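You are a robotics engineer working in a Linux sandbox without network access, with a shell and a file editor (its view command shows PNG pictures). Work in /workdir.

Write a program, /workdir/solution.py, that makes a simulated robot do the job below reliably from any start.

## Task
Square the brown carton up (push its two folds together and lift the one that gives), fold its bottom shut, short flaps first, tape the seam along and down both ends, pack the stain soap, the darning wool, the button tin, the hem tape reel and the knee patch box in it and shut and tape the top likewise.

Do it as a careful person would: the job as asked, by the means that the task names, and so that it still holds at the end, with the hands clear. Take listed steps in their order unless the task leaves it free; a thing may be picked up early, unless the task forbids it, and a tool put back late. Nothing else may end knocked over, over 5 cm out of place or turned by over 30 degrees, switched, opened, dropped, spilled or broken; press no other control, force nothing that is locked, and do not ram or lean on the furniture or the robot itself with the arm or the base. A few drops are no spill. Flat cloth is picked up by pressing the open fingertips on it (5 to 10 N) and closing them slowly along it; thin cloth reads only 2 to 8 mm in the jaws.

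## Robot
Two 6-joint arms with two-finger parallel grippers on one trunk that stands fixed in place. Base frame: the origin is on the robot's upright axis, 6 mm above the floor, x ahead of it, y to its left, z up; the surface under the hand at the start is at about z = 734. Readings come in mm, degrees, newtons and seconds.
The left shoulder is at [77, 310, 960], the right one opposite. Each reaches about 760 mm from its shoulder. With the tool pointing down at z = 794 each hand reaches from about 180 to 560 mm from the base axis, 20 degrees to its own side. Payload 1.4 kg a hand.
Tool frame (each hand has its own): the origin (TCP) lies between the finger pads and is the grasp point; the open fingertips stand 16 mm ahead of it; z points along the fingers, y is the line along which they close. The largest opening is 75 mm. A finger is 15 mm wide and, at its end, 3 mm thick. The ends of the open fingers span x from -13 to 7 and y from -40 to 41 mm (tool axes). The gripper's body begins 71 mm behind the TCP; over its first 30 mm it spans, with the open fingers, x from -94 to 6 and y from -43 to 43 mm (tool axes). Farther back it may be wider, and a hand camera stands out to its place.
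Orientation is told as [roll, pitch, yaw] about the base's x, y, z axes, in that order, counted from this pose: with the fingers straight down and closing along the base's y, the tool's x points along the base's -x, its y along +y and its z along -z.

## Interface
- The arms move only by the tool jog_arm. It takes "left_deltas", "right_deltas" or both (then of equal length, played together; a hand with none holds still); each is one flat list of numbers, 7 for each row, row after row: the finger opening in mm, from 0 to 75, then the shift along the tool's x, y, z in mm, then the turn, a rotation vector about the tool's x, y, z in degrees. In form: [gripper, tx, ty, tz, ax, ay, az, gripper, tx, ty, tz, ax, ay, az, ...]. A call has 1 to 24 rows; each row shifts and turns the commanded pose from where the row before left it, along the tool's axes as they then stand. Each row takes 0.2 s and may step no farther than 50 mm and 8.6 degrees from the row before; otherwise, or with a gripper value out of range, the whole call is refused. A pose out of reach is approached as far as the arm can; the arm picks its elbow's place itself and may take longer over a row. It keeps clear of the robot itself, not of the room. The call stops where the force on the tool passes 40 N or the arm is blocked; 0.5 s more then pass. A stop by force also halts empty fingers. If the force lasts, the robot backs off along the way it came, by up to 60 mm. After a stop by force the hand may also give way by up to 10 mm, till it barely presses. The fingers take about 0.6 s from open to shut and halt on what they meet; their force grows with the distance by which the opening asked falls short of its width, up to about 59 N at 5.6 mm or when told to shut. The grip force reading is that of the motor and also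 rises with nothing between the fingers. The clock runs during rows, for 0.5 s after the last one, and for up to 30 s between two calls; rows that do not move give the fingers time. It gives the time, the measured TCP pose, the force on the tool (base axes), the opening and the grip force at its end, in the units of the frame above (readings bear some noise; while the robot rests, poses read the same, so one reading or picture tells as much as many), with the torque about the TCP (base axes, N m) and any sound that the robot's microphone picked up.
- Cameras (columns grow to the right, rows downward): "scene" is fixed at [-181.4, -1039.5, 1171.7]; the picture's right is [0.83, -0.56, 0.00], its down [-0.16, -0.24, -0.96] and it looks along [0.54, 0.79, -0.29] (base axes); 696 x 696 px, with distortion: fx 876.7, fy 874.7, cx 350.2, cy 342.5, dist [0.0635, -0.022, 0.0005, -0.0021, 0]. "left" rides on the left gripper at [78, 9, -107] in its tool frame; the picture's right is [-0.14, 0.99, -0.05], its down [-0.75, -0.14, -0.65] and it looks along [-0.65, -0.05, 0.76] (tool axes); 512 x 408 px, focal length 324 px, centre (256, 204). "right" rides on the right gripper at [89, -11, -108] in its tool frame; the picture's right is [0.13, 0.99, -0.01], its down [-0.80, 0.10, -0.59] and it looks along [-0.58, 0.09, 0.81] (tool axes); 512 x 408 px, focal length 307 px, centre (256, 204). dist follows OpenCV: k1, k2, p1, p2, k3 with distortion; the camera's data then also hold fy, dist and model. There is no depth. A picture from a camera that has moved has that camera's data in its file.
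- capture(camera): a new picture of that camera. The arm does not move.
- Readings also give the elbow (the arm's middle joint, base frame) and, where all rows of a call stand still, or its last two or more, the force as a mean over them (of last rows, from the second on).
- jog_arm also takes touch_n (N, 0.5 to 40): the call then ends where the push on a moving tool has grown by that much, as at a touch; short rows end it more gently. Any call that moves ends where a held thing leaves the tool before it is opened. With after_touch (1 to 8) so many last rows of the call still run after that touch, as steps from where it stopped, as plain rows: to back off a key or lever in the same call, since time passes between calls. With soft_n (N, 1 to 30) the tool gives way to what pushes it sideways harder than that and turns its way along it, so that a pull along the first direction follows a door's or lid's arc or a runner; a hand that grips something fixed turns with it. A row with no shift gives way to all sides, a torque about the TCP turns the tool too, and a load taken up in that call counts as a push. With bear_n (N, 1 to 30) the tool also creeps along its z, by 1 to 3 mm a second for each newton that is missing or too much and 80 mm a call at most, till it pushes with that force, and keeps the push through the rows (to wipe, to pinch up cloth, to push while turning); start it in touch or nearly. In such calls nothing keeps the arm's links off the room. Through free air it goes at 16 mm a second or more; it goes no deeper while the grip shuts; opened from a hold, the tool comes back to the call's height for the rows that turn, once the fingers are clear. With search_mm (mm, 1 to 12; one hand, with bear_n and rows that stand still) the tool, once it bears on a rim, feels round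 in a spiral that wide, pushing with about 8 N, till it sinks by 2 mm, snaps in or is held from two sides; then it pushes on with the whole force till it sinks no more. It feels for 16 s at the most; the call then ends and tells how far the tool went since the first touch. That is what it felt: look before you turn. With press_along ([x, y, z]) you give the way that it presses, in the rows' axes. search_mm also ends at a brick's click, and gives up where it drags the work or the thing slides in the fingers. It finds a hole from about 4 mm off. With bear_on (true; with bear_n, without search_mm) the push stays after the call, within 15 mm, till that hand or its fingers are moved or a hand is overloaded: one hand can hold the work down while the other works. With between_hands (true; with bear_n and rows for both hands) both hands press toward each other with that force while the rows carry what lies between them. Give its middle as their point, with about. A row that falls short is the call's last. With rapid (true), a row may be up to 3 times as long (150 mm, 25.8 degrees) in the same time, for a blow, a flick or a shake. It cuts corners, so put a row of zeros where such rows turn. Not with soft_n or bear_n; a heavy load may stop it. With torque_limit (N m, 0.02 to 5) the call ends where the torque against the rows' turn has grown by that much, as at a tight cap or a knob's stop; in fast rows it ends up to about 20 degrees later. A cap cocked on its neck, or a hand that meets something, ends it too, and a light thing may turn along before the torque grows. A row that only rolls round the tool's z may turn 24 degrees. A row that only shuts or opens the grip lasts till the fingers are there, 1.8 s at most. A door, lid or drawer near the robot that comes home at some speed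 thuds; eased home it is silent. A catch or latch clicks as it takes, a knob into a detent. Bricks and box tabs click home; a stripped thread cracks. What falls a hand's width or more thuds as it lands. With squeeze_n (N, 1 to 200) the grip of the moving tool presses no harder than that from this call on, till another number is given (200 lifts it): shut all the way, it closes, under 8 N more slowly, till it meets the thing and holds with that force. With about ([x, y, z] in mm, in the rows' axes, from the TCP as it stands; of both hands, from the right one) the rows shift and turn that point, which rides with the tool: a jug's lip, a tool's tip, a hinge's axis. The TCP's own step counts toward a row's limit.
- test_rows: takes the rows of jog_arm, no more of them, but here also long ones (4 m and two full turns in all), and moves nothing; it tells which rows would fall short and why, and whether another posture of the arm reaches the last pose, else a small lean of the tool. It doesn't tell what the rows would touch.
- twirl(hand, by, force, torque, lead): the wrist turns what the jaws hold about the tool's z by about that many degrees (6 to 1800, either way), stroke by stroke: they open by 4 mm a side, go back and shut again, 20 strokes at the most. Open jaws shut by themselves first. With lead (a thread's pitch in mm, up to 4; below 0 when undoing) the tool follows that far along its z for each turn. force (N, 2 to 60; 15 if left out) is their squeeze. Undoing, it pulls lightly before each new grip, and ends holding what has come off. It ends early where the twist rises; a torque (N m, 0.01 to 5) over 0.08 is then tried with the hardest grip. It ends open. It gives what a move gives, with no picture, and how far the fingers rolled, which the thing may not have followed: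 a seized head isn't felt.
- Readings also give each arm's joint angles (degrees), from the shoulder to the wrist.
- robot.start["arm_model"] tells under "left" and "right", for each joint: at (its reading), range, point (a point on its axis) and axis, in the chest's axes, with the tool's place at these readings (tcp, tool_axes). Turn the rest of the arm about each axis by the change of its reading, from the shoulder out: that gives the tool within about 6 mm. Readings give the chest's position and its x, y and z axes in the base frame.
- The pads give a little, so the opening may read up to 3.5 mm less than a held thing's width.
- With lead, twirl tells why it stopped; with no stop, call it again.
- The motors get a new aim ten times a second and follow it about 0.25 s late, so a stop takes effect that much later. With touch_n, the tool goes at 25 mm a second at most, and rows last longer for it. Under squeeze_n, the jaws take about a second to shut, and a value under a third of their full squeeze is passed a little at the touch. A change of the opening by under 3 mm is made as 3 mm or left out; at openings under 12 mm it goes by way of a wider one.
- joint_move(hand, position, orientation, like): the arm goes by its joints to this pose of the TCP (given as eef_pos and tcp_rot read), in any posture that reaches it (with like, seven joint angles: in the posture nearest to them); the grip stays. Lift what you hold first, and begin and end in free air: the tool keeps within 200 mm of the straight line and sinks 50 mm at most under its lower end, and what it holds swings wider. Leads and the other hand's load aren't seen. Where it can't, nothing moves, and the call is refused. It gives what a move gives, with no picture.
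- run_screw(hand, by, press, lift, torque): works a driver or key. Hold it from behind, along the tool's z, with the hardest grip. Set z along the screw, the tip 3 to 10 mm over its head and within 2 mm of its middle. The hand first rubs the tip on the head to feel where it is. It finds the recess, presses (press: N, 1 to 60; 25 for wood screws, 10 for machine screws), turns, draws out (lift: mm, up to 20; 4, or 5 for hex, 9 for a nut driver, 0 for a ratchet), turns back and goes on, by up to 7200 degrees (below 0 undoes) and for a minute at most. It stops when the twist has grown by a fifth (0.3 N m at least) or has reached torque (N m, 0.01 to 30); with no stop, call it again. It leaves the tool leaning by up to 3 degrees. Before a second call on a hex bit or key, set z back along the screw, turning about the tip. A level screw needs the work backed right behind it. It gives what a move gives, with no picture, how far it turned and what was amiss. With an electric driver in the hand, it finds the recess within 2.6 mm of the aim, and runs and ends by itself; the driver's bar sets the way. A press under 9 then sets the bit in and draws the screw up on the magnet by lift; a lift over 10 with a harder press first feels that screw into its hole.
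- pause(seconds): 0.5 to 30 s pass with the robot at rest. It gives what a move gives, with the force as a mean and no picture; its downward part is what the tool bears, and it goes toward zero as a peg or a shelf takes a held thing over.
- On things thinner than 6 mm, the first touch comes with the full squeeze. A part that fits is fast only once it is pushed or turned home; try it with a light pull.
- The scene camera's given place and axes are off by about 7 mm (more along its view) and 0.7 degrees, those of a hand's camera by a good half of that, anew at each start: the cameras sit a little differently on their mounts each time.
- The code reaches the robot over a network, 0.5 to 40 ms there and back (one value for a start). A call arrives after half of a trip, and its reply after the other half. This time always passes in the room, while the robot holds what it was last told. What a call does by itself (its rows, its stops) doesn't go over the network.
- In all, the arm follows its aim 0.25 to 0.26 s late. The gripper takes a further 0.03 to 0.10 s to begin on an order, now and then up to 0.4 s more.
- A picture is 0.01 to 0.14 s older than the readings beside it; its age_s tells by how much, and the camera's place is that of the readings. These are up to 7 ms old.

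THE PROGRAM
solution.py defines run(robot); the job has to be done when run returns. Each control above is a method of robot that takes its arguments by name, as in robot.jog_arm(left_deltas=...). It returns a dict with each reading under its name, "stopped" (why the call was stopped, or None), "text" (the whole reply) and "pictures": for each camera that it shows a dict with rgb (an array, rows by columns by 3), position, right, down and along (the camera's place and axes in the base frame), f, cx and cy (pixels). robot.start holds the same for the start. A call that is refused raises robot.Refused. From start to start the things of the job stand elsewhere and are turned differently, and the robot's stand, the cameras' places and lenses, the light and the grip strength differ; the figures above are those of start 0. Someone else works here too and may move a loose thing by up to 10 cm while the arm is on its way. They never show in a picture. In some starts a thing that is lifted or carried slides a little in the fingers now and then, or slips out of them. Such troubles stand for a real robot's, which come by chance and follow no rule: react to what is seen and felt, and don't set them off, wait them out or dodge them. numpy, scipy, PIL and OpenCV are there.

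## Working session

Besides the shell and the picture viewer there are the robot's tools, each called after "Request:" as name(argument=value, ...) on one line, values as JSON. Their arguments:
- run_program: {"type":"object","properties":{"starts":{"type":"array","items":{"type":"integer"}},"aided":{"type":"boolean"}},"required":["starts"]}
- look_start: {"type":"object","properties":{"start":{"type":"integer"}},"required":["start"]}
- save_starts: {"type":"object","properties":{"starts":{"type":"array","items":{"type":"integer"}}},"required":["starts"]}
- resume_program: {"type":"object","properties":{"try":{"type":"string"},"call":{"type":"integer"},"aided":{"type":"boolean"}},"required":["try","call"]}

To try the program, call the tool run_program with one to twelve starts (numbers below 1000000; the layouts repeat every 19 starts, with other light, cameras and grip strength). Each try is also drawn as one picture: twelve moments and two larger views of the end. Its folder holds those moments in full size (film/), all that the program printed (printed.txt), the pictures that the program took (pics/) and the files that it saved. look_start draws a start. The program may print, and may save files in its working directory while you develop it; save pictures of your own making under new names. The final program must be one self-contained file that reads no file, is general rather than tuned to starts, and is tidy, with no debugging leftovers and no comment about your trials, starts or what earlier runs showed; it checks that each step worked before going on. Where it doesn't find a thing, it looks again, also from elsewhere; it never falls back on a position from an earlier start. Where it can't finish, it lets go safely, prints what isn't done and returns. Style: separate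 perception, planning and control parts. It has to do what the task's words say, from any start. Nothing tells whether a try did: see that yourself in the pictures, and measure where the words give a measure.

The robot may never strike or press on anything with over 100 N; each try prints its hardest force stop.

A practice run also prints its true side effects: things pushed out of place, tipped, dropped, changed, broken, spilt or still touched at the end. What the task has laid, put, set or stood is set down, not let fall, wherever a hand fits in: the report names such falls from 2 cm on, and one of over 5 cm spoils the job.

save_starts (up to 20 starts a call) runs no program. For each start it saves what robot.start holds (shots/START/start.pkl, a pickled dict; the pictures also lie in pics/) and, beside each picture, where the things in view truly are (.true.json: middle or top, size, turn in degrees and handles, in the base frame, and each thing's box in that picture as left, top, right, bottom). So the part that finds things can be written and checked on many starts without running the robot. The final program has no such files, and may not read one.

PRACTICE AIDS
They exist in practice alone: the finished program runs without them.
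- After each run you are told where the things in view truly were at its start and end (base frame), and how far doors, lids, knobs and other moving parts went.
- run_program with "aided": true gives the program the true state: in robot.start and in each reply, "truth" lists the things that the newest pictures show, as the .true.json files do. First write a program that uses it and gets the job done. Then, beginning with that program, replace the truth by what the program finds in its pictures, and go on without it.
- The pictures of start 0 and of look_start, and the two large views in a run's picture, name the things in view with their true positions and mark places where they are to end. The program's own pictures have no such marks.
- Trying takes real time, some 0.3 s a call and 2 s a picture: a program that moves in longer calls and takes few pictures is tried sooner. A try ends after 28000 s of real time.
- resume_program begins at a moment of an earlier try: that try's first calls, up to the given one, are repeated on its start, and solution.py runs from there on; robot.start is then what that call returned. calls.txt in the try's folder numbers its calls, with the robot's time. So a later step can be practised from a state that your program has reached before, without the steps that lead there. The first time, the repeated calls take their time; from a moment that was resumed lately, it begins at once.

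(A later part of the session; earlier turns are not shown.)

```bash
cd /workdir; cat src/55_plans.py
```

```text
# ============================================================== planning: looking

PARKED = {'left': vec(5, -20, 10, 70, 0, 0), 'right': vec(-25, -20, 10, 70, 0, 0)}
TABLE_AT_MOST = 770
PAST_FINGERS = 10       # how far from the middle of a picture its open part lies
WHOLE_FINGERS, BUT_TIPS, BUT_PADS = 20, 0, -30


def room(scene, hand, opening, keep=WHOLE_FINGERS, without=None):
    """Space of a hand at work, without the carton; keep tells how much of the fingers must stay clear."""
    balls = hand_balls(hand, opening)
    return Space(hand, balls[balls[:, 2] < keep], scene.floor, scene.blocks(without))


def settle(score, spread, start, what, at_least=-6, **search):
    x, best = best_of(score, spread, np.array(start, float), **search)
    if best < at_least:
        raise Trouble(f'no posture was found to {what}')
    return x


def pointing(azimuth, pitch, roll=0):
    return turn('z', azimuth) @ turn('y', 90 + pitch) @ turn('z', roll)


def unseen_space(hand):
    """What is safe before anything has been seen: well above the table and near the robot."""
    return Space(hand, hand_balls(hand, 75), TABLE_AT_MOST + 80, [Block(shift(900, 0, 900), vec(260, 900, 500))])


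def survey_postures(space, mount, start, count, seed):
    """Postures as unlike as can be from which the camera sees the table, in a short order."""
    hand = space.hand
    q = np.random.default_rng(seed).uniform((-55, -35, -50, -30, -60, -100), (55, 50, 45, 82, 60, 100), (12000, 6))
    camera = forward(hand, q) @ mount
    sight = axis(camera @ turn('x', PAST_FINGERS), 'z')
    distance = (place(camera)[:, 2] - TABLE_AT_MOST) / np.maximum(-sight[:, 2], .01)
    seen = place(camera) + distance[:, None] * sight
    fit = ((distance < 480) & (sight[:, 2] < -.5) & (np.abs(seen[:, 0] - 530) < 140) & (place(camera)[:, 0] > 150)
           & (np.abs(seen[:, 1] - (0 if hand == 'left' else -230)) < (220 if hand == 'left' else 340)))
    q = q[fit]
    q = q[space.clearance(q) > 40]
    chosen = [q[0]]
    while len(chosen) < count:
        chosen.append(q[norm((q[:, None] - chosen) / q.std(0)).min(1).argmax()])
    ordered = [start]
    while chosen:
        ordered.append(chosen.pop(np.abs(chosen - ordered[-1]).sum(1).argmin()))
    return forward(hand, np.array(ordered[1:]))


def plan_look(space, mount, target, azimuth, elevation, distance, present):
    """Tool pose whose camera sees the target past the fingers from about that direction; the present one if it will do."""
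    def tool(x):
        sight = shift(target) @ pointing(180 + x[..., 0], x[..., 1], x[..., 2]) @ shift(0, 0, -x[..., 3])
        return sight @ turn('x', -PAST_FINGERS) @ inv(mount)

    def score(x):
        off = (x[:, [0, 1, 3]] - (azimuth, elevation, distance)) / (12 / cos(elevation), 8, distance / 12)
        return space.ease(tool(x), 20) - (off**2).sum(1) - np.abs(inverse(space.hand, tool(x))[:, 5]) / 30

    starts = [(azimuth, elevation, roll, distance) for roll in range(0, 360, 45)]
    best = tool(settle(score, (20, 10, 25, 30), starts, 'look', -25, rounds=6))
    facing = unit(apply(inv(present @ mount @ turn('x', PAST_FINGERS)), target))[2] > cos(8)
    return present if facing and norm(place(present @ mount) - place(best @ mount)) < distance / 5 else best


def way_out(space, pose, direction, steps):
    """Poses, one after another, that draw the fingertips away in a direction, turning the hand as needed."""
    way = [pose]
    for step in steps:
        def moved(x, tip=apply(way[-1], TIP), step=step):
            return shift(tip + step * direction + x[..., :3]) @ spin(x[..., 3:]) @ shift(-tip) @ way[-1]

        def score(x):
            cost = .15 * norm(x[:, :3]) + .2 * norm(x[:, 3:]) + np.abs(x[:, :3] @ direction)
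            return space.ease(moved(x), 10) - cost

        way.append(moved(best_of(score, vec(1, 1, 1, .5, .5, .5) * step / 5, rounds=6, count=80)[0]))
    return np.array(way)


# ============================================================== planning: the carton

FORK, WIDE_FORK = 45, 70
LEDGE_CORNER = vec(5, -3, 16)
OUTER_TIP, INNER_TIP = TIP - Y * WIDE_FORK / 2, TIP + Y * (FORK / 2 + 1.5)
DOWN = frame(0 * Z, -Z, -Y)


def plan_ledge(scene):
    """The left fingertips beside the strip of the lower long flap that the upper layer leaves bare."""
    space = room(scene, 'left', 0, BUT_PADS).besides(scene.carton.blocks())

    def tool(x, y, z):
        return scene.carton.left_fold @ shift(124, y, z) @ pointing(*x.T) @ shift(-LEDGE_CORNER)

    def score(x):
        ease = space.least(tool(x, -136, 0), tool(x, -128, 4), enough=5)
        return ease - np.abs(x - (14, 42, 90)) @ (.08, .15, .3) - over(8, x[:, 0])

    x = settle(score, (10, 6, 5), (14, 42, 90), 'hold the flat carton down')
    return lambda y, z: tool(x, y, z)


def plan_lift(scene):
    """The right hand's outer finger as a ramp under the right fold, near the held flap."""
    space = room(scene, 'right', WIDE_FORK, BUT_PADS)

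    def tool(x, corner, out=0, up=0):
        at = shift(LENGTH + (WIDTH - 3) * cos(corner) + out, -100, 1.5 + (WIDTH - 3) * sin(corner) + up)
        return scene.carton.left_fold @ at @ turn('y', x[..., 0]) @ DOWN @ turn('y', x[..., 1]) @ shift(-OUTER_TIP)

    def score(x):
        return space.least(tool(x[:, None], vec(0, 20, 50), 16, 6), enough=8) - np.abs(x - (35, 0)) @ (.3, .2)

    x = settle(score, (10, 10), (35, 0), 'lift the fold')
    return lambda *where: tool(x, *where)


def plan_squaring(scene):
    """Both hands on the folds, as functions of the corner's angle; the carton slides into the open meanwhile."""
    carton, start = scene.carton, scene.carton.left_fold
    nearby = corners_of([block for name in (TRAY, *GOODS) for block in scene.things[name].blocks()])
    for slide in range(50, 131, 20):
        goal = shift(490, min(start[1, 3] - slide, -40), start[2, 3]) @ turn('z', -86)
        if block_distance(nearby, carton.lying(goal, 135).blocks()).min() > 40:
            break

    def fold(corner):
        return between(start, goal, np.interp(corner, (max(35, carton.corner + 6), max(90, carton.corner + 25)), (0, 1)))

    def left(x, corner, out=0, up=0):
        lean = np.maximum(x[..., 0], np.interp(corner, (45, 100), (12, 50)))
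        at = fold(corner) @ shift(-3 - out, 0, 1 + up)
        return at @ turn('y', -lean) @ DOWN @ turn('y', x[..., 1]) @ shift(-TIP)

    def right(x, corner, out=0, up=0):
        behind = (FORK + 1.5) / cos(20) - np.interp(corner, (0, 100, 135), (0, 3, 12))
        at = fold(corner) @ shift(LENGTH + WIDTH * cos(corner) + out - behind, 0, 2 * BOARD + WIDTH * sin(corner) + up)
        return at @ turn('y', 20) @ DOWN @ turn('y', x[..., 1]) @ shift(-INNER_TIP)

    def choose(hand, tool, opening, last):
        space = room(scene, hand, opening, BUT_PADS)
        corners = np.linspace(carton.corner, last, 6)
        x = settle(lambda x: space.least(tool(x[:, None], corners), tool(x, corners[0], 15))
                   - np.abs(x - (12, 0)) @ (.2, .1), (10, 20), (12, 0), 'push the folds together', rounds=5)
        return lambda *where: tool(x, *where)

    return choose('left', left, 0, 108), choose('right', right, FORK, 138), fold, carton.lying(goal, 82)


def plan_standing(scene):
    """Way in, and way of the right hand that stands the carton up by its upper long flap, over the far edge."""
    carton = scene.carton
    stood = scene.standing(carton, *scene.sideways)
    edge = shift(apply(inv(carton.pose) @ carton.flap(3, lower=True), (0, 0, FLAP)))
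    raised = np.arange(0, 91, 6.)
    course = between(level(carton.pose @ edge), level(stood.pose @ edge), np.interp(raised, (0, 60), (0, 1)))
    lift = shift(0, 0, np.interp(raised, (0, 10, 55, 63), (0, 14, 14, -2)))
    rolling = carton.moved(lift @ course @ turn('x', 90 - raised) @ inv(edge))
    space = room(scene, 'right', 20)

    def pinch(x, roll):
        return shift(x[..., 2], 0, 42) @ turn('y', 180 + x[..., 3]) @ turn('z', roll) @ shift(-TIP)

    def way(x, roll):
        bend = x[..., 0] + (x[..., 1] - x[..., 0]) * np.interp(raised, (0, 60, 90), (0, .42, 1))
        return rolling.flap(1, bend) @ pinch(x, roll)

    def score(x):
        cost = np.abs(x[:, :4] - (-15, 0, -10, 0)) @ (.15, .6, .2, .1)
        return space.least(way(x[:, None], 180 * (x[:, 4:] > 0))[:, ::3], enough=8) - cost + 8

    x = settle(score, (8, 5, 5, 10, 1), (-28, 8, -10, 0, 0), 'stand the carton up')
    poses = way(x, 180 * (x[4] > 0))
    astride = shift(apply(carton.flap(1), (x[2], 0, 58)) - place(poses[0])) @ poses[0]
    lying = room(scene, 'right', 60).besides(carton.blocks())
    return way_out(lying, astride, axis(carton.pose, 'z'), (25, 25))[::-1], poses, stood


PINCHED_TO, PRESSED_TO, TUCKED_TO = 57, 125, 149


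def fold_gap(angle):
    return np.interp(angle, (PINCHED_TO, PINCHED_TO + 1, PINCHED_TO + 20), (3, 15, 40))


def plan_fold(scene, k):
    """The right hand on a short flap, by the flap's angle: it pinches first, then presses with one finger."""
    carton = scene.carton
    pinched, pressed = np.linspace(carton.upper[k], PINCHED_TO, 3), np.linspace(PINCHED_TO + 8, PRESSED_TO, 5)
    shut, apart = (room(scene, 'right', opening, BUT_TIPS).besides(carton.blocks([k])) for opening in (4, 40))
    flap = replace(room(scene, 'right', 40, BUT_PADS), blocks=[carton.flap_block(k, pressed)])
    usual = np.r_[0, 0, -PINCHED_TO * axis(carton.flap(k), 'x'), 0]

    def tool(x, angle, out=0, turned_as=None):
        turned_as = angle if turned_as is None else turned_as + 0 * angle
        side = np.where(x[..., 5] > 0, 1, -1)
        axes = carton.flap(k, np.minimum(turned_as, PINCHED_TO)) @ turn('y', 180 + x[..., 1])
        axes = axes @ turn('z', 90 - 90 * side)
        axes = spin(x[..., 2:5] * np.interp(turned_as, (PINCHED_TO, 110), (0, 1))[..., None]) @ axes
        at = place(carton.flap(k, angle) @ shift(x[..., 0], 1.5, 58 + out))
        return shift(at - place(axes)) @ axes @ shift(-TIP) @ shift(0, -side * fold_gap(turned_as) / 2, 0)

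    def score(x):
        late = tool(x[:, None], pressed)
        ease = np.min([shut.least(tool(x[:, None], pinched)), apart.least(late, tool(x, pinched[0], 30)),
                       2 * flap.least(late)], 0)
        return ease - np.abs(x[:, :2]) @ (.02, .03) - over(np.abs(x[:, 0]), 45) - .02 * norm((x - usual)[:, 2:5])

    x = settle(score, (25, 25, 15, 15, 25, 1), usual, 'fold a short flap', rounds=9)
    return lambda *where, **more: tool(x, *where, **more)


def tuck_gap(angle):
    return np.interp(angle, (100, 135, TUCKED_TO), (75, 60, 34))


def plan_tuck(scene, k):
    """The right hand astride a short flap and its wall, one fingertip on the flap, by the flap's angle."""
    carton = scene.carton
    space = room(scene, 'right', 68, BUT_TIPS)
    space = space.besides([part(j) for j in LONG for part in (carton.flap_block, carton.wall_block)])

    def tool(x, angle, off=0):
        axes = carton.flap(k, 90 + TUCKED_TO / 2 + x[..., 2])
        at = place(carton.flap(k, angle) @ shift(x[..., 0], BOARD / 2, 57)) + vec(0, 0, off)
        return (shift(at - place(axes)) @ axes @ shift(0, -tuck_gap(angle) / 2, 0)
                @ turn('y', x[..., 1]) @ turn('z', 180 * (x[..., 3] > 0)) @ shift(-TIP))

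    def score(x):
        ease = space.least(tool(x[:, None], vec(80, 110, 135), vec(20, 0, 0)))
        return ease - np.abs(x[:, :2]).sum(1) * .02 - .03 * x[:, 2]**2

    x = settle(score, (20, 20, 5, 1), (0, 0, 0, 0), 'crease a short flap', rounds=6)
    return lambda *where: tool(x, *where)


def plan_slide(scene, x, y, yaw):
    """Way in, and way of the right hand that slides the standing carton by a long flap to a place and heading."""
    carton, start = scene.carton, place(scene.carton.pose)
    least = wrap(yaw - heading(carton.pose), 180)
    s = np.linspace(0, 1, 9)

    def option(k, by):
        space = room(scene, 'right', 40, BUT_TIPS).besides(carton.blocks([k]))
        course = shift(start + s[:, None] * (vec(x, y, start[2]) - start)) @ turn('z', by * s) @ shift(-start)

        def pinch(p, out=0):
            at = carton.flap(k, carton.upper[k] + p[..., 2]) @ shift(p[..., 0], 0, 50 + out)
            return at @ turn('y', 180 + p[..., 1]) @ turn('z', 180 * (p[..., 3] > 0)) @ shift(-TIP)

        def score(p):
            on_the_way = joint_room(inverse('right', course[::2] @ pinch(p[:, None], 35 * s[::2]**4))).min(1) - 3
            cost = np.abs(p[:, :2]).sum(1) * .03 + .02 * p[:, 2]**2 + over(np.abs(p[:, 0]), 70) + abs(by) / 40
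            return np.minimum(space.least(pinch(p), pinch(p, 35)), on_the_way) - cost

        p, best = best_of(score, (30, 25, 4, 1), rounds=5)
        return best, np.array([pinch(p, 35), pinch(p)]), course @ pinch(p), carton.moved(course[-1] @ carton.pose)

    turns = (least, least - 180 * np.sign(least)) if abs(least) > 60 else (least,)
    best, *plan = max((option(k, by) for k in LONG for by in turns), key=lambda found: found[0])
    if best < -10:
        raise Trouble('no posture was found to slide the carton')
    return plan


def side_flaps(carton):
    """The long flap on each hand's side."""
    return dict(zip(HANDS, sorted(LONG, key=lambda k: -carton.wall(k)[1, 3])))


BROKEN_AT, BROKEN_REST = 52, 27


def plan_breaking(scene, k):
    """The right hand pinching a long flap, by the flap's angle."""
    carton = scene.carton
    shut, apart = (room(scene, 'right', opening, BUT_TIPS).besides(carton.blocks([k])) for opening in (4, 40))

    def tool(x, angle, out=0):
        at = carton.flap(k, angle) @ shift(x[..., 0], 0, 56 + out)
        return at @ turn('y', 180 + x[..., 1]) @ turn('z', 180 * (x[..., 2] > 0)) @ shift(-TIP)

    def score(x):
        bent = shut.least(tool(x[:, None], np.linspace(carton.upper[k], BROKEN_AT, 3)), enough=8)
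        ease = np.minimum(bent, apart.least(tool(x[:, None], vec(carton.upper[k], BROKEN_REST), 40)))
        return ease - .02 * np.abs(x[:, :2]).sum(1) - over(np.abs(x[:, 0]), 65)

    x = settle(score, (20, 20, 1), np.outer((-1, 0, 1), (50, 65, 0)), 'bend a long flap')
    return lambda *where: tool(x, *where)


def plan_long_flap(scene, hand):
    """Shut fingertips on the outside of this hand's long flap, by the flap's angle."""
    carton = scene.carton
    k, angles = side_flaps(carton)[hand], np.linspace(0, 90, 4)
    outward = axis(carton.wall(k), 'y')
    far_half = Block(frame(place(carton.pose) - 300 * outward, outward, Z), vec(900, 900, 300))
    space = room(scene, hand, 0, BUT_TIPS).besides([far_half, *carton.blocks([k])])
    flap = replace(space, blocks=[carton.flap_block(k, angles)])

    def tool(x, angle, off=0):
        at = shift(place(carton.flap(k, angle) @ shift(0, BOARD / 2 + 1 + off, 60)))
        return at @ spin(x[..., :3]) @ frame(0 * Z, -outward - Z, -Z) @ turn('z', x[..., 3]) @ shift(-TIP)

    def score(x):
        poses = tool(x[:, None], angles)
        return np.minimum(space.least(poses, tool(x, 0, 25), enough=15), 1.5 * flap.least(poses)) - .03 * norm(x[:, :3])

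    x = settle(score, (20, 20, 20, 60), (0, 0, 0, 0), 'fold a long flap')
    return lambda *where: tool(x, *where)


def plan_turning_over(scene):
    """Course of an axle through the long walls and the centre of weight, and the hands at its ends."""
    carton, (x, y, yaw) = scene.carton, scene.upturned
    leftward = axis(carton.wall(side_flaps(carton)['left']), 'y')
    start = frame(apply(carton.pose, (0, 0, -14)), Z, np.cross(leftward, Z))
    end = shift(x, y, scene.floor + 14 + (HEIGHT + BOARD) / 2) @ turn('z', yaw)
    by = 45 + wrap(135 - atan2(*axis(inv(start) @ carton.pose, 'z')[::2]))
    share = np.clip(np.arange(-3, 11) / 6, 0, 1)
    course = between(start, end, share)
    course[:, 2, 3] = np.interp(range(14), (0, 3, 9, 13), (start[2, 3], scene.floor + 195, scene.floor + 170, end[2, 3]))

    def grip(hand, side):
        space = room(scene, hand, 0, BUT_PADS)

        def tool(p, k, off=0):
            at = course[k] @ shift(0, side * (WIDTH / 2 + BOARD + 2 + off), 0)
            return at @ pointing(p[..., 0] - 90 * side, p[..., 1], p[..., 2] - side * by * share[k]) @ shift(-TIP)

        def score(p):
            ease = space.least(tool(p[:, None], [0, 3, 5, 6, 7, 9, 13]), tool(p[:, None], [0, 13], 25))
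            return ease - .15 * norm(p[:, :2]) - over(norm(p[:, :2]), 35)

        p = settle(score, (15, 10, 30), [(0, 10, roll) for roll in range(0, 360, 60)], 'turn the carton over', rounds=6)
        return lambda *where: tool(p, *where)

    upturned = carton.moved(end @ turn('y', by) @ inv(start) @ carton.pose)
    return course, {'left': grip('left', 1), 'right': grip('right', -1)}, upturned


# ============================================================== planning: taping

GUN_GRIP = shift(-50, HANDLE[1], -5) @ turn('y', 150)
OFF_END = LENGTH / 2 + BOARD + ROLLER_RADIUS

# The roller's course in the lid's frame: along, up, the gun's lean, the force on the carton and
# the direction in which tape is drawn, if it is. It goes round the corners in the air.
Roll = namedtuple('Roll', 'along up lean press draw', defaults=(None,))
READY = Roll(-142, -5, 24, 0)
UP_FAR_END = [Roll(-138, -38, 20, 0), Roll(-OFF_END, -38, 19, 1), Roll(-OFF_END, -38, 19, 5.5),
              Roll(-OFF_END, -29, 19, 5.5, 90), Roll(-OFF_END, -20, 20, 5.5, 90), Roll(-OFF_END, -10, 21, 5, 90)]
ONTO_LID = [Roll(-OFF_END, 5, 23, 0, 90), Roll(-120, 22, 26, 0, 80), Roll(-108, 24, 28, 0, 45),
            Roll(-103, 12, 30, 2, 0), Roll(-100, 12, 30, 8, 0), Roll(-85, 12, 32, 9, 0), Roll(-70, 12, 34, 9, 0),
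            Roll(-70, 12, 34, 9)]
ALONG_SEAM = [Roll(along, 12, 40 + along / 12, 9, 0) for along in (-55, -30, 0, 30, 60, 85, 100)]
DOWN_NEAR_END = [Roll(106, 12, 50, 6, 0), Roll(120, 12, 50, 0, 0), Roll(134, 4, 50, 0, -30), Roll(135, -8, 50, 0, -60),
                 Roll(OFF_END, -12, 50, 2, -90), Roll(OFF_END, -15, 50, 5.5, -90), Roll(OFF_END, -30, 49, 5.5, -90),
                 Roll(OFF_END, -42, 47, 5.5, -90)]
CUTTING = [Roll(OFF_END, up, lean, 5, -90) for up, lean in ((-46, 41), (-49, 34), (-52, 26), (-54, 18))]
AWAY = [Roll(145, 10, 42, 0), Roll(100, 60, 42, 0)]


def gun_at(lid, roll):
    return lid @ shift(roll.along, 0, roll.up) @ turn('y', roll.lean) @ frame(0 * Z, Y, -Z) @ shift(-ROLLER)


def taping_ease(scene, lids):
    """For each lid, the least ease of the right arm and the gun on their way over it."""
    balls = np.r_[hand_balls('right', 20), Thing(GUN, inv(GUN_GRIP)).balls()]
    extremes = READY, UP_FAR_END[0], ONTO_LID[1], ALONG_SEAM[-1], DOWN_NEAR_END[3], *DOWN_NEAR_END[-2:], CUTTING[-1]
    return Space('right', balls, scene.floor, [scene.backdrop]).least(*(gun_at(lids, r) @ GUN_GRIP for r in extremes))


def plan_taping_place(scene):
    """Place and heading of the carton at which the gun gets all along the seam."""
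    tray = scene.things[TRAY].blocks()

    def score(x):
        cartons = [scene.carton.moved(shift(x[:, 0], x[:, 1], scene.carton.pose[2, 3]) @ turn('z', x[:, 2] + astray))
                   for astray in (-2, 2)]
        foot = corners_of(cartons[0].blocks()[:4]) * (1 - Z) + scene.floor * Z
        ease = np.min([taping_ease(scene, carton.lid) for carton in cartons], 0)
        return ease - over(30, block_distance(foot, tray).min(1)) - over(np.abs(x[:, 1] + 165), 30) * .1

    return settle(score, (20, 20, 5), (475, scene.upturned[1], 175), 'tape the carton', -15)


def plan_straddle(scene):
    """The left hand with a fingertip on each long flap, and its opening, by the flaps' angle."""
    carton, gun = scene.carton, Thing(GUN, gun_at(scene.carton.lid, ONTO_LID[-1]))
    angles = np.linspace(min(carton.upper[1], carton.upper[3]), 90, 3)
    space = room(scene, 'left', 40, BUT_PADS)
    space = space.besides(carton.blocks(range(4)) + [carton.flap_block(k, angles) for k in LONG] + gun.blocks())

    def tool(x, angle, up=0):
        height = 67 * cos(angle) + BOARD / 2 * (sin(angle) - 1) + up
        return carton.lid @ shift(0, 0, height) @ pointing(180 + x[..., 0], x[..., 1]) @ shift(-TIP)

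    x = settle(lambda x: space.least(tool(x[:, None], angles), enough=15) - .15 * np.abs(x[:, 0]),
               (10, 10), (-30, 35), 'hold the long flaps down', rounds=6)

    def opening(angle):
        return np.minimum((WIDTH + BOARD * (1 + cos(angle)) - 134 * sin(angle)) / cos(x[0]), 75)

    return lambda *where: tool(x, *where), opening


def beside_seam(lid):
    """The left fingertips on the lid, clear of the passing gun."""
    return lid @ shift(-40, -58, 0) @ pointing(125, 40) @ shift(-TIP)


# ============================================================== planning: the goods

Pick = namedtuple('Pick', 'hand way grip')

# Places along the carton, across it and above its floor. What stands tall is in the middle,
# where the short flaps pass it as they are creased.
SLOTS = {'stain soap': (-44, 31, 0), 'darning wool': (0, -32, 0), 'button tin': (30, 31, 0),
         'hem tape reel': (-4, -33, 40), 'knee patch box': (0, 34, 28)}


def grip_on(thing, tilt):
    """The tool in a thing's frame, tilted about the line along which it closes."""
    return shift(0, 0, abs(thing.half[2] - 14)) @ turn('y', 180 + tilt) @ shift(2, 0, -9)


def wide_opening(thing):
    return min(max(thing.width + 18, 55), 75)


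def plan_way_up(scene, hand, thing, tool):
    """A hand's way up from a lying thing."""
    return way_out(room(scene, hand, wide_opening(thing), BUT_PADS, thing.name), tool, Z, (35, 45))


def resting(thing, lean, tip):
    """A thing's pose, counted from its place at rest, when it stands tilted on an edge."""
    return shift(0, 0, thing.half[1] * np.abs(sin(lean)) + thing.half[0] * np.abs(sin(tip))) @ spin(vec(lean, tip, 0))


def plan_pick(scene, hand, thing, tilt=None):
    """How a hand takes a thing, with that tilt if one is given; None if it cannot."""
    space = room(scene, hand, wide_opening(thing), without=thing.name).besides(scene.carton.blocks())
    space.floor -= 10
    space.blocks = [block for block in space.blocks if block.paint != 'wood']

    def grip(x):
        spun = x[..., 2] if thing.round else 180 * np.round(x[..., 2] / 180)
        return turn('z', spun), grip_on(thing, x[..., 0] if tilt is None else tilt + 0 * x[..., 0])

    def tool(x):
        spun, held = grip(x)
        return thing.pose @ spun @ turn('x', x[..., 1]) @ held

    def score(x):
        cost = np.abs(x[:, :2]) @ (.03, .25) + over(np.abs(x[:, :2]), (35, 15)).sum(1)
        return space.least(tool(x), shift(0, 0, 30) @ tool(x), enough=8) - cost

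    x, best = best_of(score, (15, 6, 120))
    if best < -3:
        return None
    return Pick(hand, way_out(space, tool(x), Z, (35, 40)), grip(x)[1])


def stowing_tilt(thing):
    """The tilt of the grip at which the hand fits in the carton over a thing's place."""
    return 3 - abs(SLOTS[thing.name][0]) / 2


def plan_stowing(scene, held):
    """The right hand's way from the held thing's place in the carton up into the open."""
    carton, (along, across, up) = scene.carton, SLOTS[held.name]
    slot = carton.pose @ shift(along, across, up + 6 - HEIGHT / 2 + held.half[2]) @ turn('z', 180 * (along < 0))
    shaft = [Block(block.pose @ shift(0, 60, 0), block.half + (0, 60, 0))
             for k in range(4) for block in (carton.wall_block(k), carton.flap_block(k))]
    space = replace(room(scene, 'right', held.width, BUT_TIPS), blocks=shaft)

    def tool(x):
        return slot @ resting(held, x[..., 0], x[..., 1]) @ inv(held.pose)

    def score(x):
        return space.least(tool(x), enough=10) - .1 * np.abs(x).sum(1) - over(np.abs(x), 10).sum(1)

    x = settle(score, (6, 3), (0, 0), f'put the {held.name} in the carton', rounds=5)
    return way_out(space, tool(x), Z, (25, 25, 30, 40, 40, 40))


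def plan_handing_on(scene, thing, pick, tilt):
    """A free place, on the tray or the table, where the left hand can leave a thing for the right one."""
    tray = scene.things[TRAY]
    others = [block for block in scene.blocks(thing.name) if block.paint != 'wood'] + scene.carton.blocks()
    left, right = (Space(hand, hand_balls(hand, wide_opening(thing)), scene.floor - 10, others) for hand in HANDS)

    def spot(x):
        flat = shift(x[..., 0], x[..., 1], 0) @ turn('z', x[..., 2])
        outside = (np.abs(apply(inv(tray.pose) @ flat, CORNERS * thing.half)[..., :2]) - tray.half[:2]).max(-1)
        on_tray = outside.max(-1) < 0
        margin = np.where(on_tray, 8 - outside.max(-1), outside.min(-1))
        return shift(0, 0, scene.floor + on_tray * 2 * tray.half[2] + thing.half[2]) @ flat, margin

    def giving(x):
        return spot(x)[0] @ resting(thing, x[..., 3], x[..., 4]) @ pick.grip

    def score(x):
        there, margin = spot(x)
        taking = [right.least(there @ turn('z', spun) @ grip_on(thing, tilt), enough=10) for spun in (0, 180)]
        free = block_distance(apply(there, CORNERS * thing.half), others).min(1) - 8
        ease = np.min([left.least(giving(x)), np.max(taking, 0), margin, free], 0)
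        return ease - over(350, x[:, 0]) - np.abs(x[:, 3:]).sum(1) * .3

    x = settle(score, (60, 90, 120, 4, 4), (390, -20, 0, 0, 0), f'hand the {thing.name} on', -2, count=300)
    return way_out(left, giving(x), Z, (35, 40))
```

```bash
cd /workdir; cat src/20_things.py src/50_paths.py
```

```text
# ============================================================== model: things

LENGTH, WIDTH, HEIGHT, FLAP, BOARD = 220, 150, 101.4, 75, 3.5
SHORT, LONG = (0, 2), (1, 3)
CARTON, GUN, TRAY = 'carton', 'tape gun', 'tray'


@dataclass(frozen=True)
class Carton:
    """Frame at the middle of the walls, x along the long ones, z toward the end being worked on.

    Walls 0 to 3 face +x, +y, -x, -y. A flap's angle is 0 in line with its wall and 90 when shut.
    """
    pose: np.ndarray
    corner: float = 90.0
    upper: tuple = (0, 0, 0, 0)
    lower: tuple = (0, 0, 0, 0)
    name = CARTON

    def wall(self, k):
        """Frame in the middle of a wall: y outward, z as the carton's."""
        side = WIDTH / 2 * vec(cos(self.corner), sin(self.corner), 0)
        own = shift(side) if k % 2 else shift(LENGTH / 2, 0, 0) @ turn('z', self.corner - 180)
        return self.pose @ turn('z', 180 * (k // 2)) @ own @ shift(0, BOARD / 2, 0)

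    def flap(self, k, angle=None, lower=False):
        """Frame on the middle of a flap's crease: y out of its outer face, z toward its free edge."""
        if angle is None:
            angle = (self.lower if lower else self.upper)[k]
        rise = HEIGHT / 2 - (0 if k % 2 else 4)
        return self.wall(k) @ turn('y', 180 * lower) @ shift(0, 0, rise) @ turn('x', angle)

    def wall_block(self, k):
        half = vec(LENGTH, BOARD, HEIGHT) / 2 if k % 2 else vec(WIDTH, BOARD, HEIGHT - 8) / 2
        return Block(self.wall(k), half, 'card')

    def flap_block(self, k, angle=None, lower=False):
        return Block(self.flap(k, angle, lower) @ shift(0, 0, FLAP / 2),
                     vec((LENGTH if k % 2 else WIDTH) / 2 - 3, BOARD / 2, FLAP / 2), 'card')

    def blocks(self, without=()):
        return ([self.wall_block(k) for k in range(4)]
                + [self.flap_block(k, lower=True) for k in range(4)]
                + [self.flap_block(k) for k in range(4) if k not in without])

    def folded(self, flaps, angle):
        return replace(self, upper=tuple(angle if k in flaps else a for k, a in enumerate(self.upper)))

    @property
    def shut(self):
        """Only tape keeps the long flaps this far down."""
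        return min(self.upper[k] for k in LONG) > 78

    def moved(self, pose):
        return replace(self, pose=pose)

    def other_end(self):
        """The same carton, told from its other end."""
        def mirrored(angles):
            return angles[2], angles[1], angles[0], angles[3]
        return Carton(self.pose @ turn('y', 180), 180 - self.corner, mirrored(self.lower), mirrored(self.upper))

    @property
    def left_fold(self):
        """While it lies on its side: frame under the left fold, x to the right fold, z up."""
        along, up = LENGTH / 2 + WIDTH / 2 * cos(self.corner), BOARD + WIDTH / 2 * sin(self.corner)
        return self.pose @ turn('x', -90) @ shift(-along, 0, -up)

    def lying(self, left_fold, corner):
        carton = replace(self, pose=np.eye(4), corner=corner)
        return carton.moved(left_fold @ inv(carton.left_fold))

    @property
    def lid(self):
        """Frame on the middle of the shut long flaps, x along the seam toward the robot."""
        return self.pose @ shift(0, 0, (HEIGHT + BOARD) / 2) @ turn('z', 180 * (self.pose[..., 0, 0] > 0))


# The tape gun lies on its side: x runs from the handle to the roller, z up.
HANDLE, ROLL, ROLLER = vec(-93.5, -17.2, 0), vec(38.5, 7.5, 0), vec(141.5, -50.5, 0)
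ROLLER_RADIUS = 12
GOODS = ('stain soap', 'darning wool', 'button tin', 'hem tape reel', 'knee patch box')
SHAPES = {
    GUN: [Block(shift(HANDLE), vec(60, 9.5, 16), 'red'), Block(shift(ROLL), vec(54, 54, 23), 'tape', True),
          Block(shift(ROLL), vec(37, 37, 24), 'red', True), Block(shift(ROLLER), vec(12, 12, 26), None, True),
          Block(shift(118, -32, 0), vec(20, 14, 29))],
    TRAY: [Block(np.eye(4), vec(145, 95, 3), 'wood')],
    'stain soap': [Block(np.eye(4), vec(75, 45, 28) / 2, 'yellow')],
    'darning wool': [Block(np.eye(4), vec(80, 50, 40) / 2, 'purple')],
    'button tin': [Block(np.eye(4), vec(54, 54, 27) / 2, 'teal', True)],
    'hem tape reel': [Block(np.eye(4), vec(50, 50, 28) / 2, 'white', True)],
    'knee patch box': [Block(np.eye(4), vec(70, 45, 22) / 2, 'green')],
}


@dataclass(frozen=True)
class Thing:
    """A rigid thing; the goods are gripped across their y."""
    name: str
    pose: np.ndarray

    @property
    def half(self):
        return np.max([block.half for block in SHAPES[self.name]], 0)

    @property
    def handle(self):
        return place(SHAPES[self.name][0].pose)

    @property
    def round(self):
        return SHAPES[self.name][0].drum

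    @property
    def width(self):
        return 2 * SHAPES[self.name][0].half[1]

    @property
    def weight(self):
        return 4.4 if self.name == GUN else .5

    @property
    def squeeze(self):
        return 200 if self.name == GUN else 10

    def moved(self, pose):
        return replace(self, pose=pose)

    def blocks(self):
        return [block._replace(pose=self.pose @ block.pose) for block in SHAPES[self.name]]

    def balls(self):
        """Balls that roughly fill the thing."""
        balls = []
        for pose, half, _, drum in self.blocks():
            radius = min(half.min(), 14)
            ring = np.arange(0, 360, 60)
            spots = np.r_[vec(cos(ring), sin(ring), 1), vec(sin(ring), cos(ring), -1)] if drum else CORNERS
            centres = apply(pose, np.unique((spots * (half - radius) / 2).round() * 2, axis=0))
            balls += [(*centre, radius) for centre in centres]
        return np.array(balls)


class Scene:
    """Where everything is believed to be, and where the work is done."""

    def __init__(self, floor, carton, things, palette=None):
        self.floor, self.carton, self.things, self.palette = floor, carton, things, palette
        self.doubts = []        # other ways in which the carton may stand, till it is seen again
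        far = max(570, corners_of(carton.blocks())[:, 0].max()) + 70
        self.backdrop = Block(shift(far, 0, floor) @ turn('y', 25) @ shift(200, 0, 0), vec(200, 900, 330))
        tray_side = corners_of(things[TRAY].blocks())[:, 1].min()
        line = min(tray_side - 110, -170)
        self.sideways = 425, min(tray_side - 150, -195), -85
        self.upturned = 445, line, -13

    def blocks(self, without=None):
        """All but the carton."""
        bodies = [thing for name, thing in self.things.items() if name != without] + self.doubts
        return [self.backdrop] + [block for body in bodies for block in body.blocks()]

    def screens(self, without=CARTON):
        """The solid parts that may hide something from a camera."""
        return [block for body in (self.carton, *self.things.values()) for block in body.blocks()
                if block.paint and body.name not in (without, TRAY)]

    def standing(self, carton, x, y, yaw):
        """The carton upright on the table at that place."""
        carton = carton.moved(shift(x, y, 0) @ turn('z', yaw))
        return carton.moved(shift(0, 0, self.floor - corners_of(carton.blocks())[:, 2].min()) @ carton.pose)

    def resting(self, thing):
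        """The thing level on the table, or on the tray or the carton's bottom if it is over them."""
        def within(body, half):
            return (np.abs(apply(inv(level(body.pose)), place(thing.pose)))[:2] < half[:2]).all()

        tray = self.things[TRAY]
        rise = 2 * max(tray.half[2] * within(tray, tray.half), BOARD * within(self.carton, vec(LENGTH, WIDTH) / 2))
        return thing.moved(level(thing.pose, self.floor + rise + thing.half[2]))

    def holds(self, thing):
        return (np.abs(apply(inv(self.carton.pose), place(thing.pose))) < vec(LENGTH, WIDTH, HEIGHT) / 2).all()
# ============================================================== planning: free paths

@dataclass
class Space:
    """What one arm has to keep clear of."""
    hand: str
    carried: np.ndarray
    floor: float
    blocks: list
    other: tuple = None

    def besides(self, blocks):
        return replace(self, blocks=self.blocks + blocks)

    def clearance(self, q):
        centres, radii = arm_balls(self.hand, q, self.carried)
        gap = np.minimum(centres[..., 2] - self.floor, block_distance(centres, BODY + self.blocks))
        if self.other is not None:
            there, size = self.other
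            squares = (centres**2).sum(-1)[..., None] + (there**2).sum(-1)[..., None, :]
            apart = np.sqrt(np.abs(squares - 2 * centres @ np.swapaxes(there, -1, -2))) - size
            gap = np.minimum(gap, apart.min(-1) - 30)
        wrist_ahead = 264 * sin(q[..., 1]) + 252 * cos(q[..., 1] + q[..., 2] - 14) + 74 * cos(q[..., 1:4].sum(-1))
        return np.minimum((gap - radii).min(-1), wrist_ahead - 40)

    def ease(self, tools, enough=15):
        """The lesser of the joints' room (degrees) and the clearance (mm) at each tool pose."""
        q = inverse(self.hand, tools)
        return np.minimum(np.minimum(joint_room(q) - 3, self.clearance(q)), enough)

    def least(self, *tools, enough=12):
        """For each trial, along the first axis, the least ease of all its poses."""
        return np.min([self.ease(poses, enough).reshape(len(poses), -1).min(1) for poses in tools], 0)


def free_path(space, start, goal, wanted=25):
    """Joint angles at the corners of a clear path, by two growing trees."""
    reach = vec(8, 8, 7, 5, 4, 3)
    ends = space.clearance(np.array([start, goal])) - 2

    def clear(a, b):
        q = np.linspace(a, b, int(norm((b - a) * reach) / 10) + 2)
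        need = np.minimum(ends[0] + .12 * norm((q - start) * reach), ends[1] + .12 * norm((q - goal) * reach))
        return (space.clearance(q) >= np.minimum(need, wanted)).all()

    def straighten(path):
        kept, k = [path[0]], 0
        while k < len(path) - 1:
            k = next((j for j in range(len(path) - 1, k + 1, -1) if clear(path[k], path[j])), k + 1)
            kept.append(path[k])
        return kept

    if clear(start, goal):
        return [start, goal]
    rng = np.random.default_rng(0)
    trees = ([[start]], [[goal]])
    for k in range(600):
        target = start + rng.random() * (goal - start) + rng.normal(size=6) * min(8 + k / 4, 45)
        target = np.clip(target, LOWEST + 6, HIGHEST - 6)
        branch = min(trees[k % 2], key=lambda b: norm((b[-1] - target) * reach))
        step = target - branch[-1]
        new = branch[-1] + step * min(1, rng.uniform(40, 200) / norm(step * reach))
        if not clear(branch[-1], new):
            continue
        trees[k % 2].append(branch + [new])
        facing = min(trees[1 - k % 2], key=lambda b: norm((b[-1] - new) * reach))
        if clear(new, facing[-1]):
            path = straighten(branch + [new] + facing[::-1])
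            path = [q for a, b in zip(path, path[1:]) for q in np.linspace(a, b, 4, endpoint=False)] + path[-1:]
            return straighten(path[::-1])[::1 if k % 2 else -1]
    if wanted > 10:
        return free_path(space, start, goal, wanted / 2)
    raise Trouble(f'the {space.hand} arm has no clear way')
```

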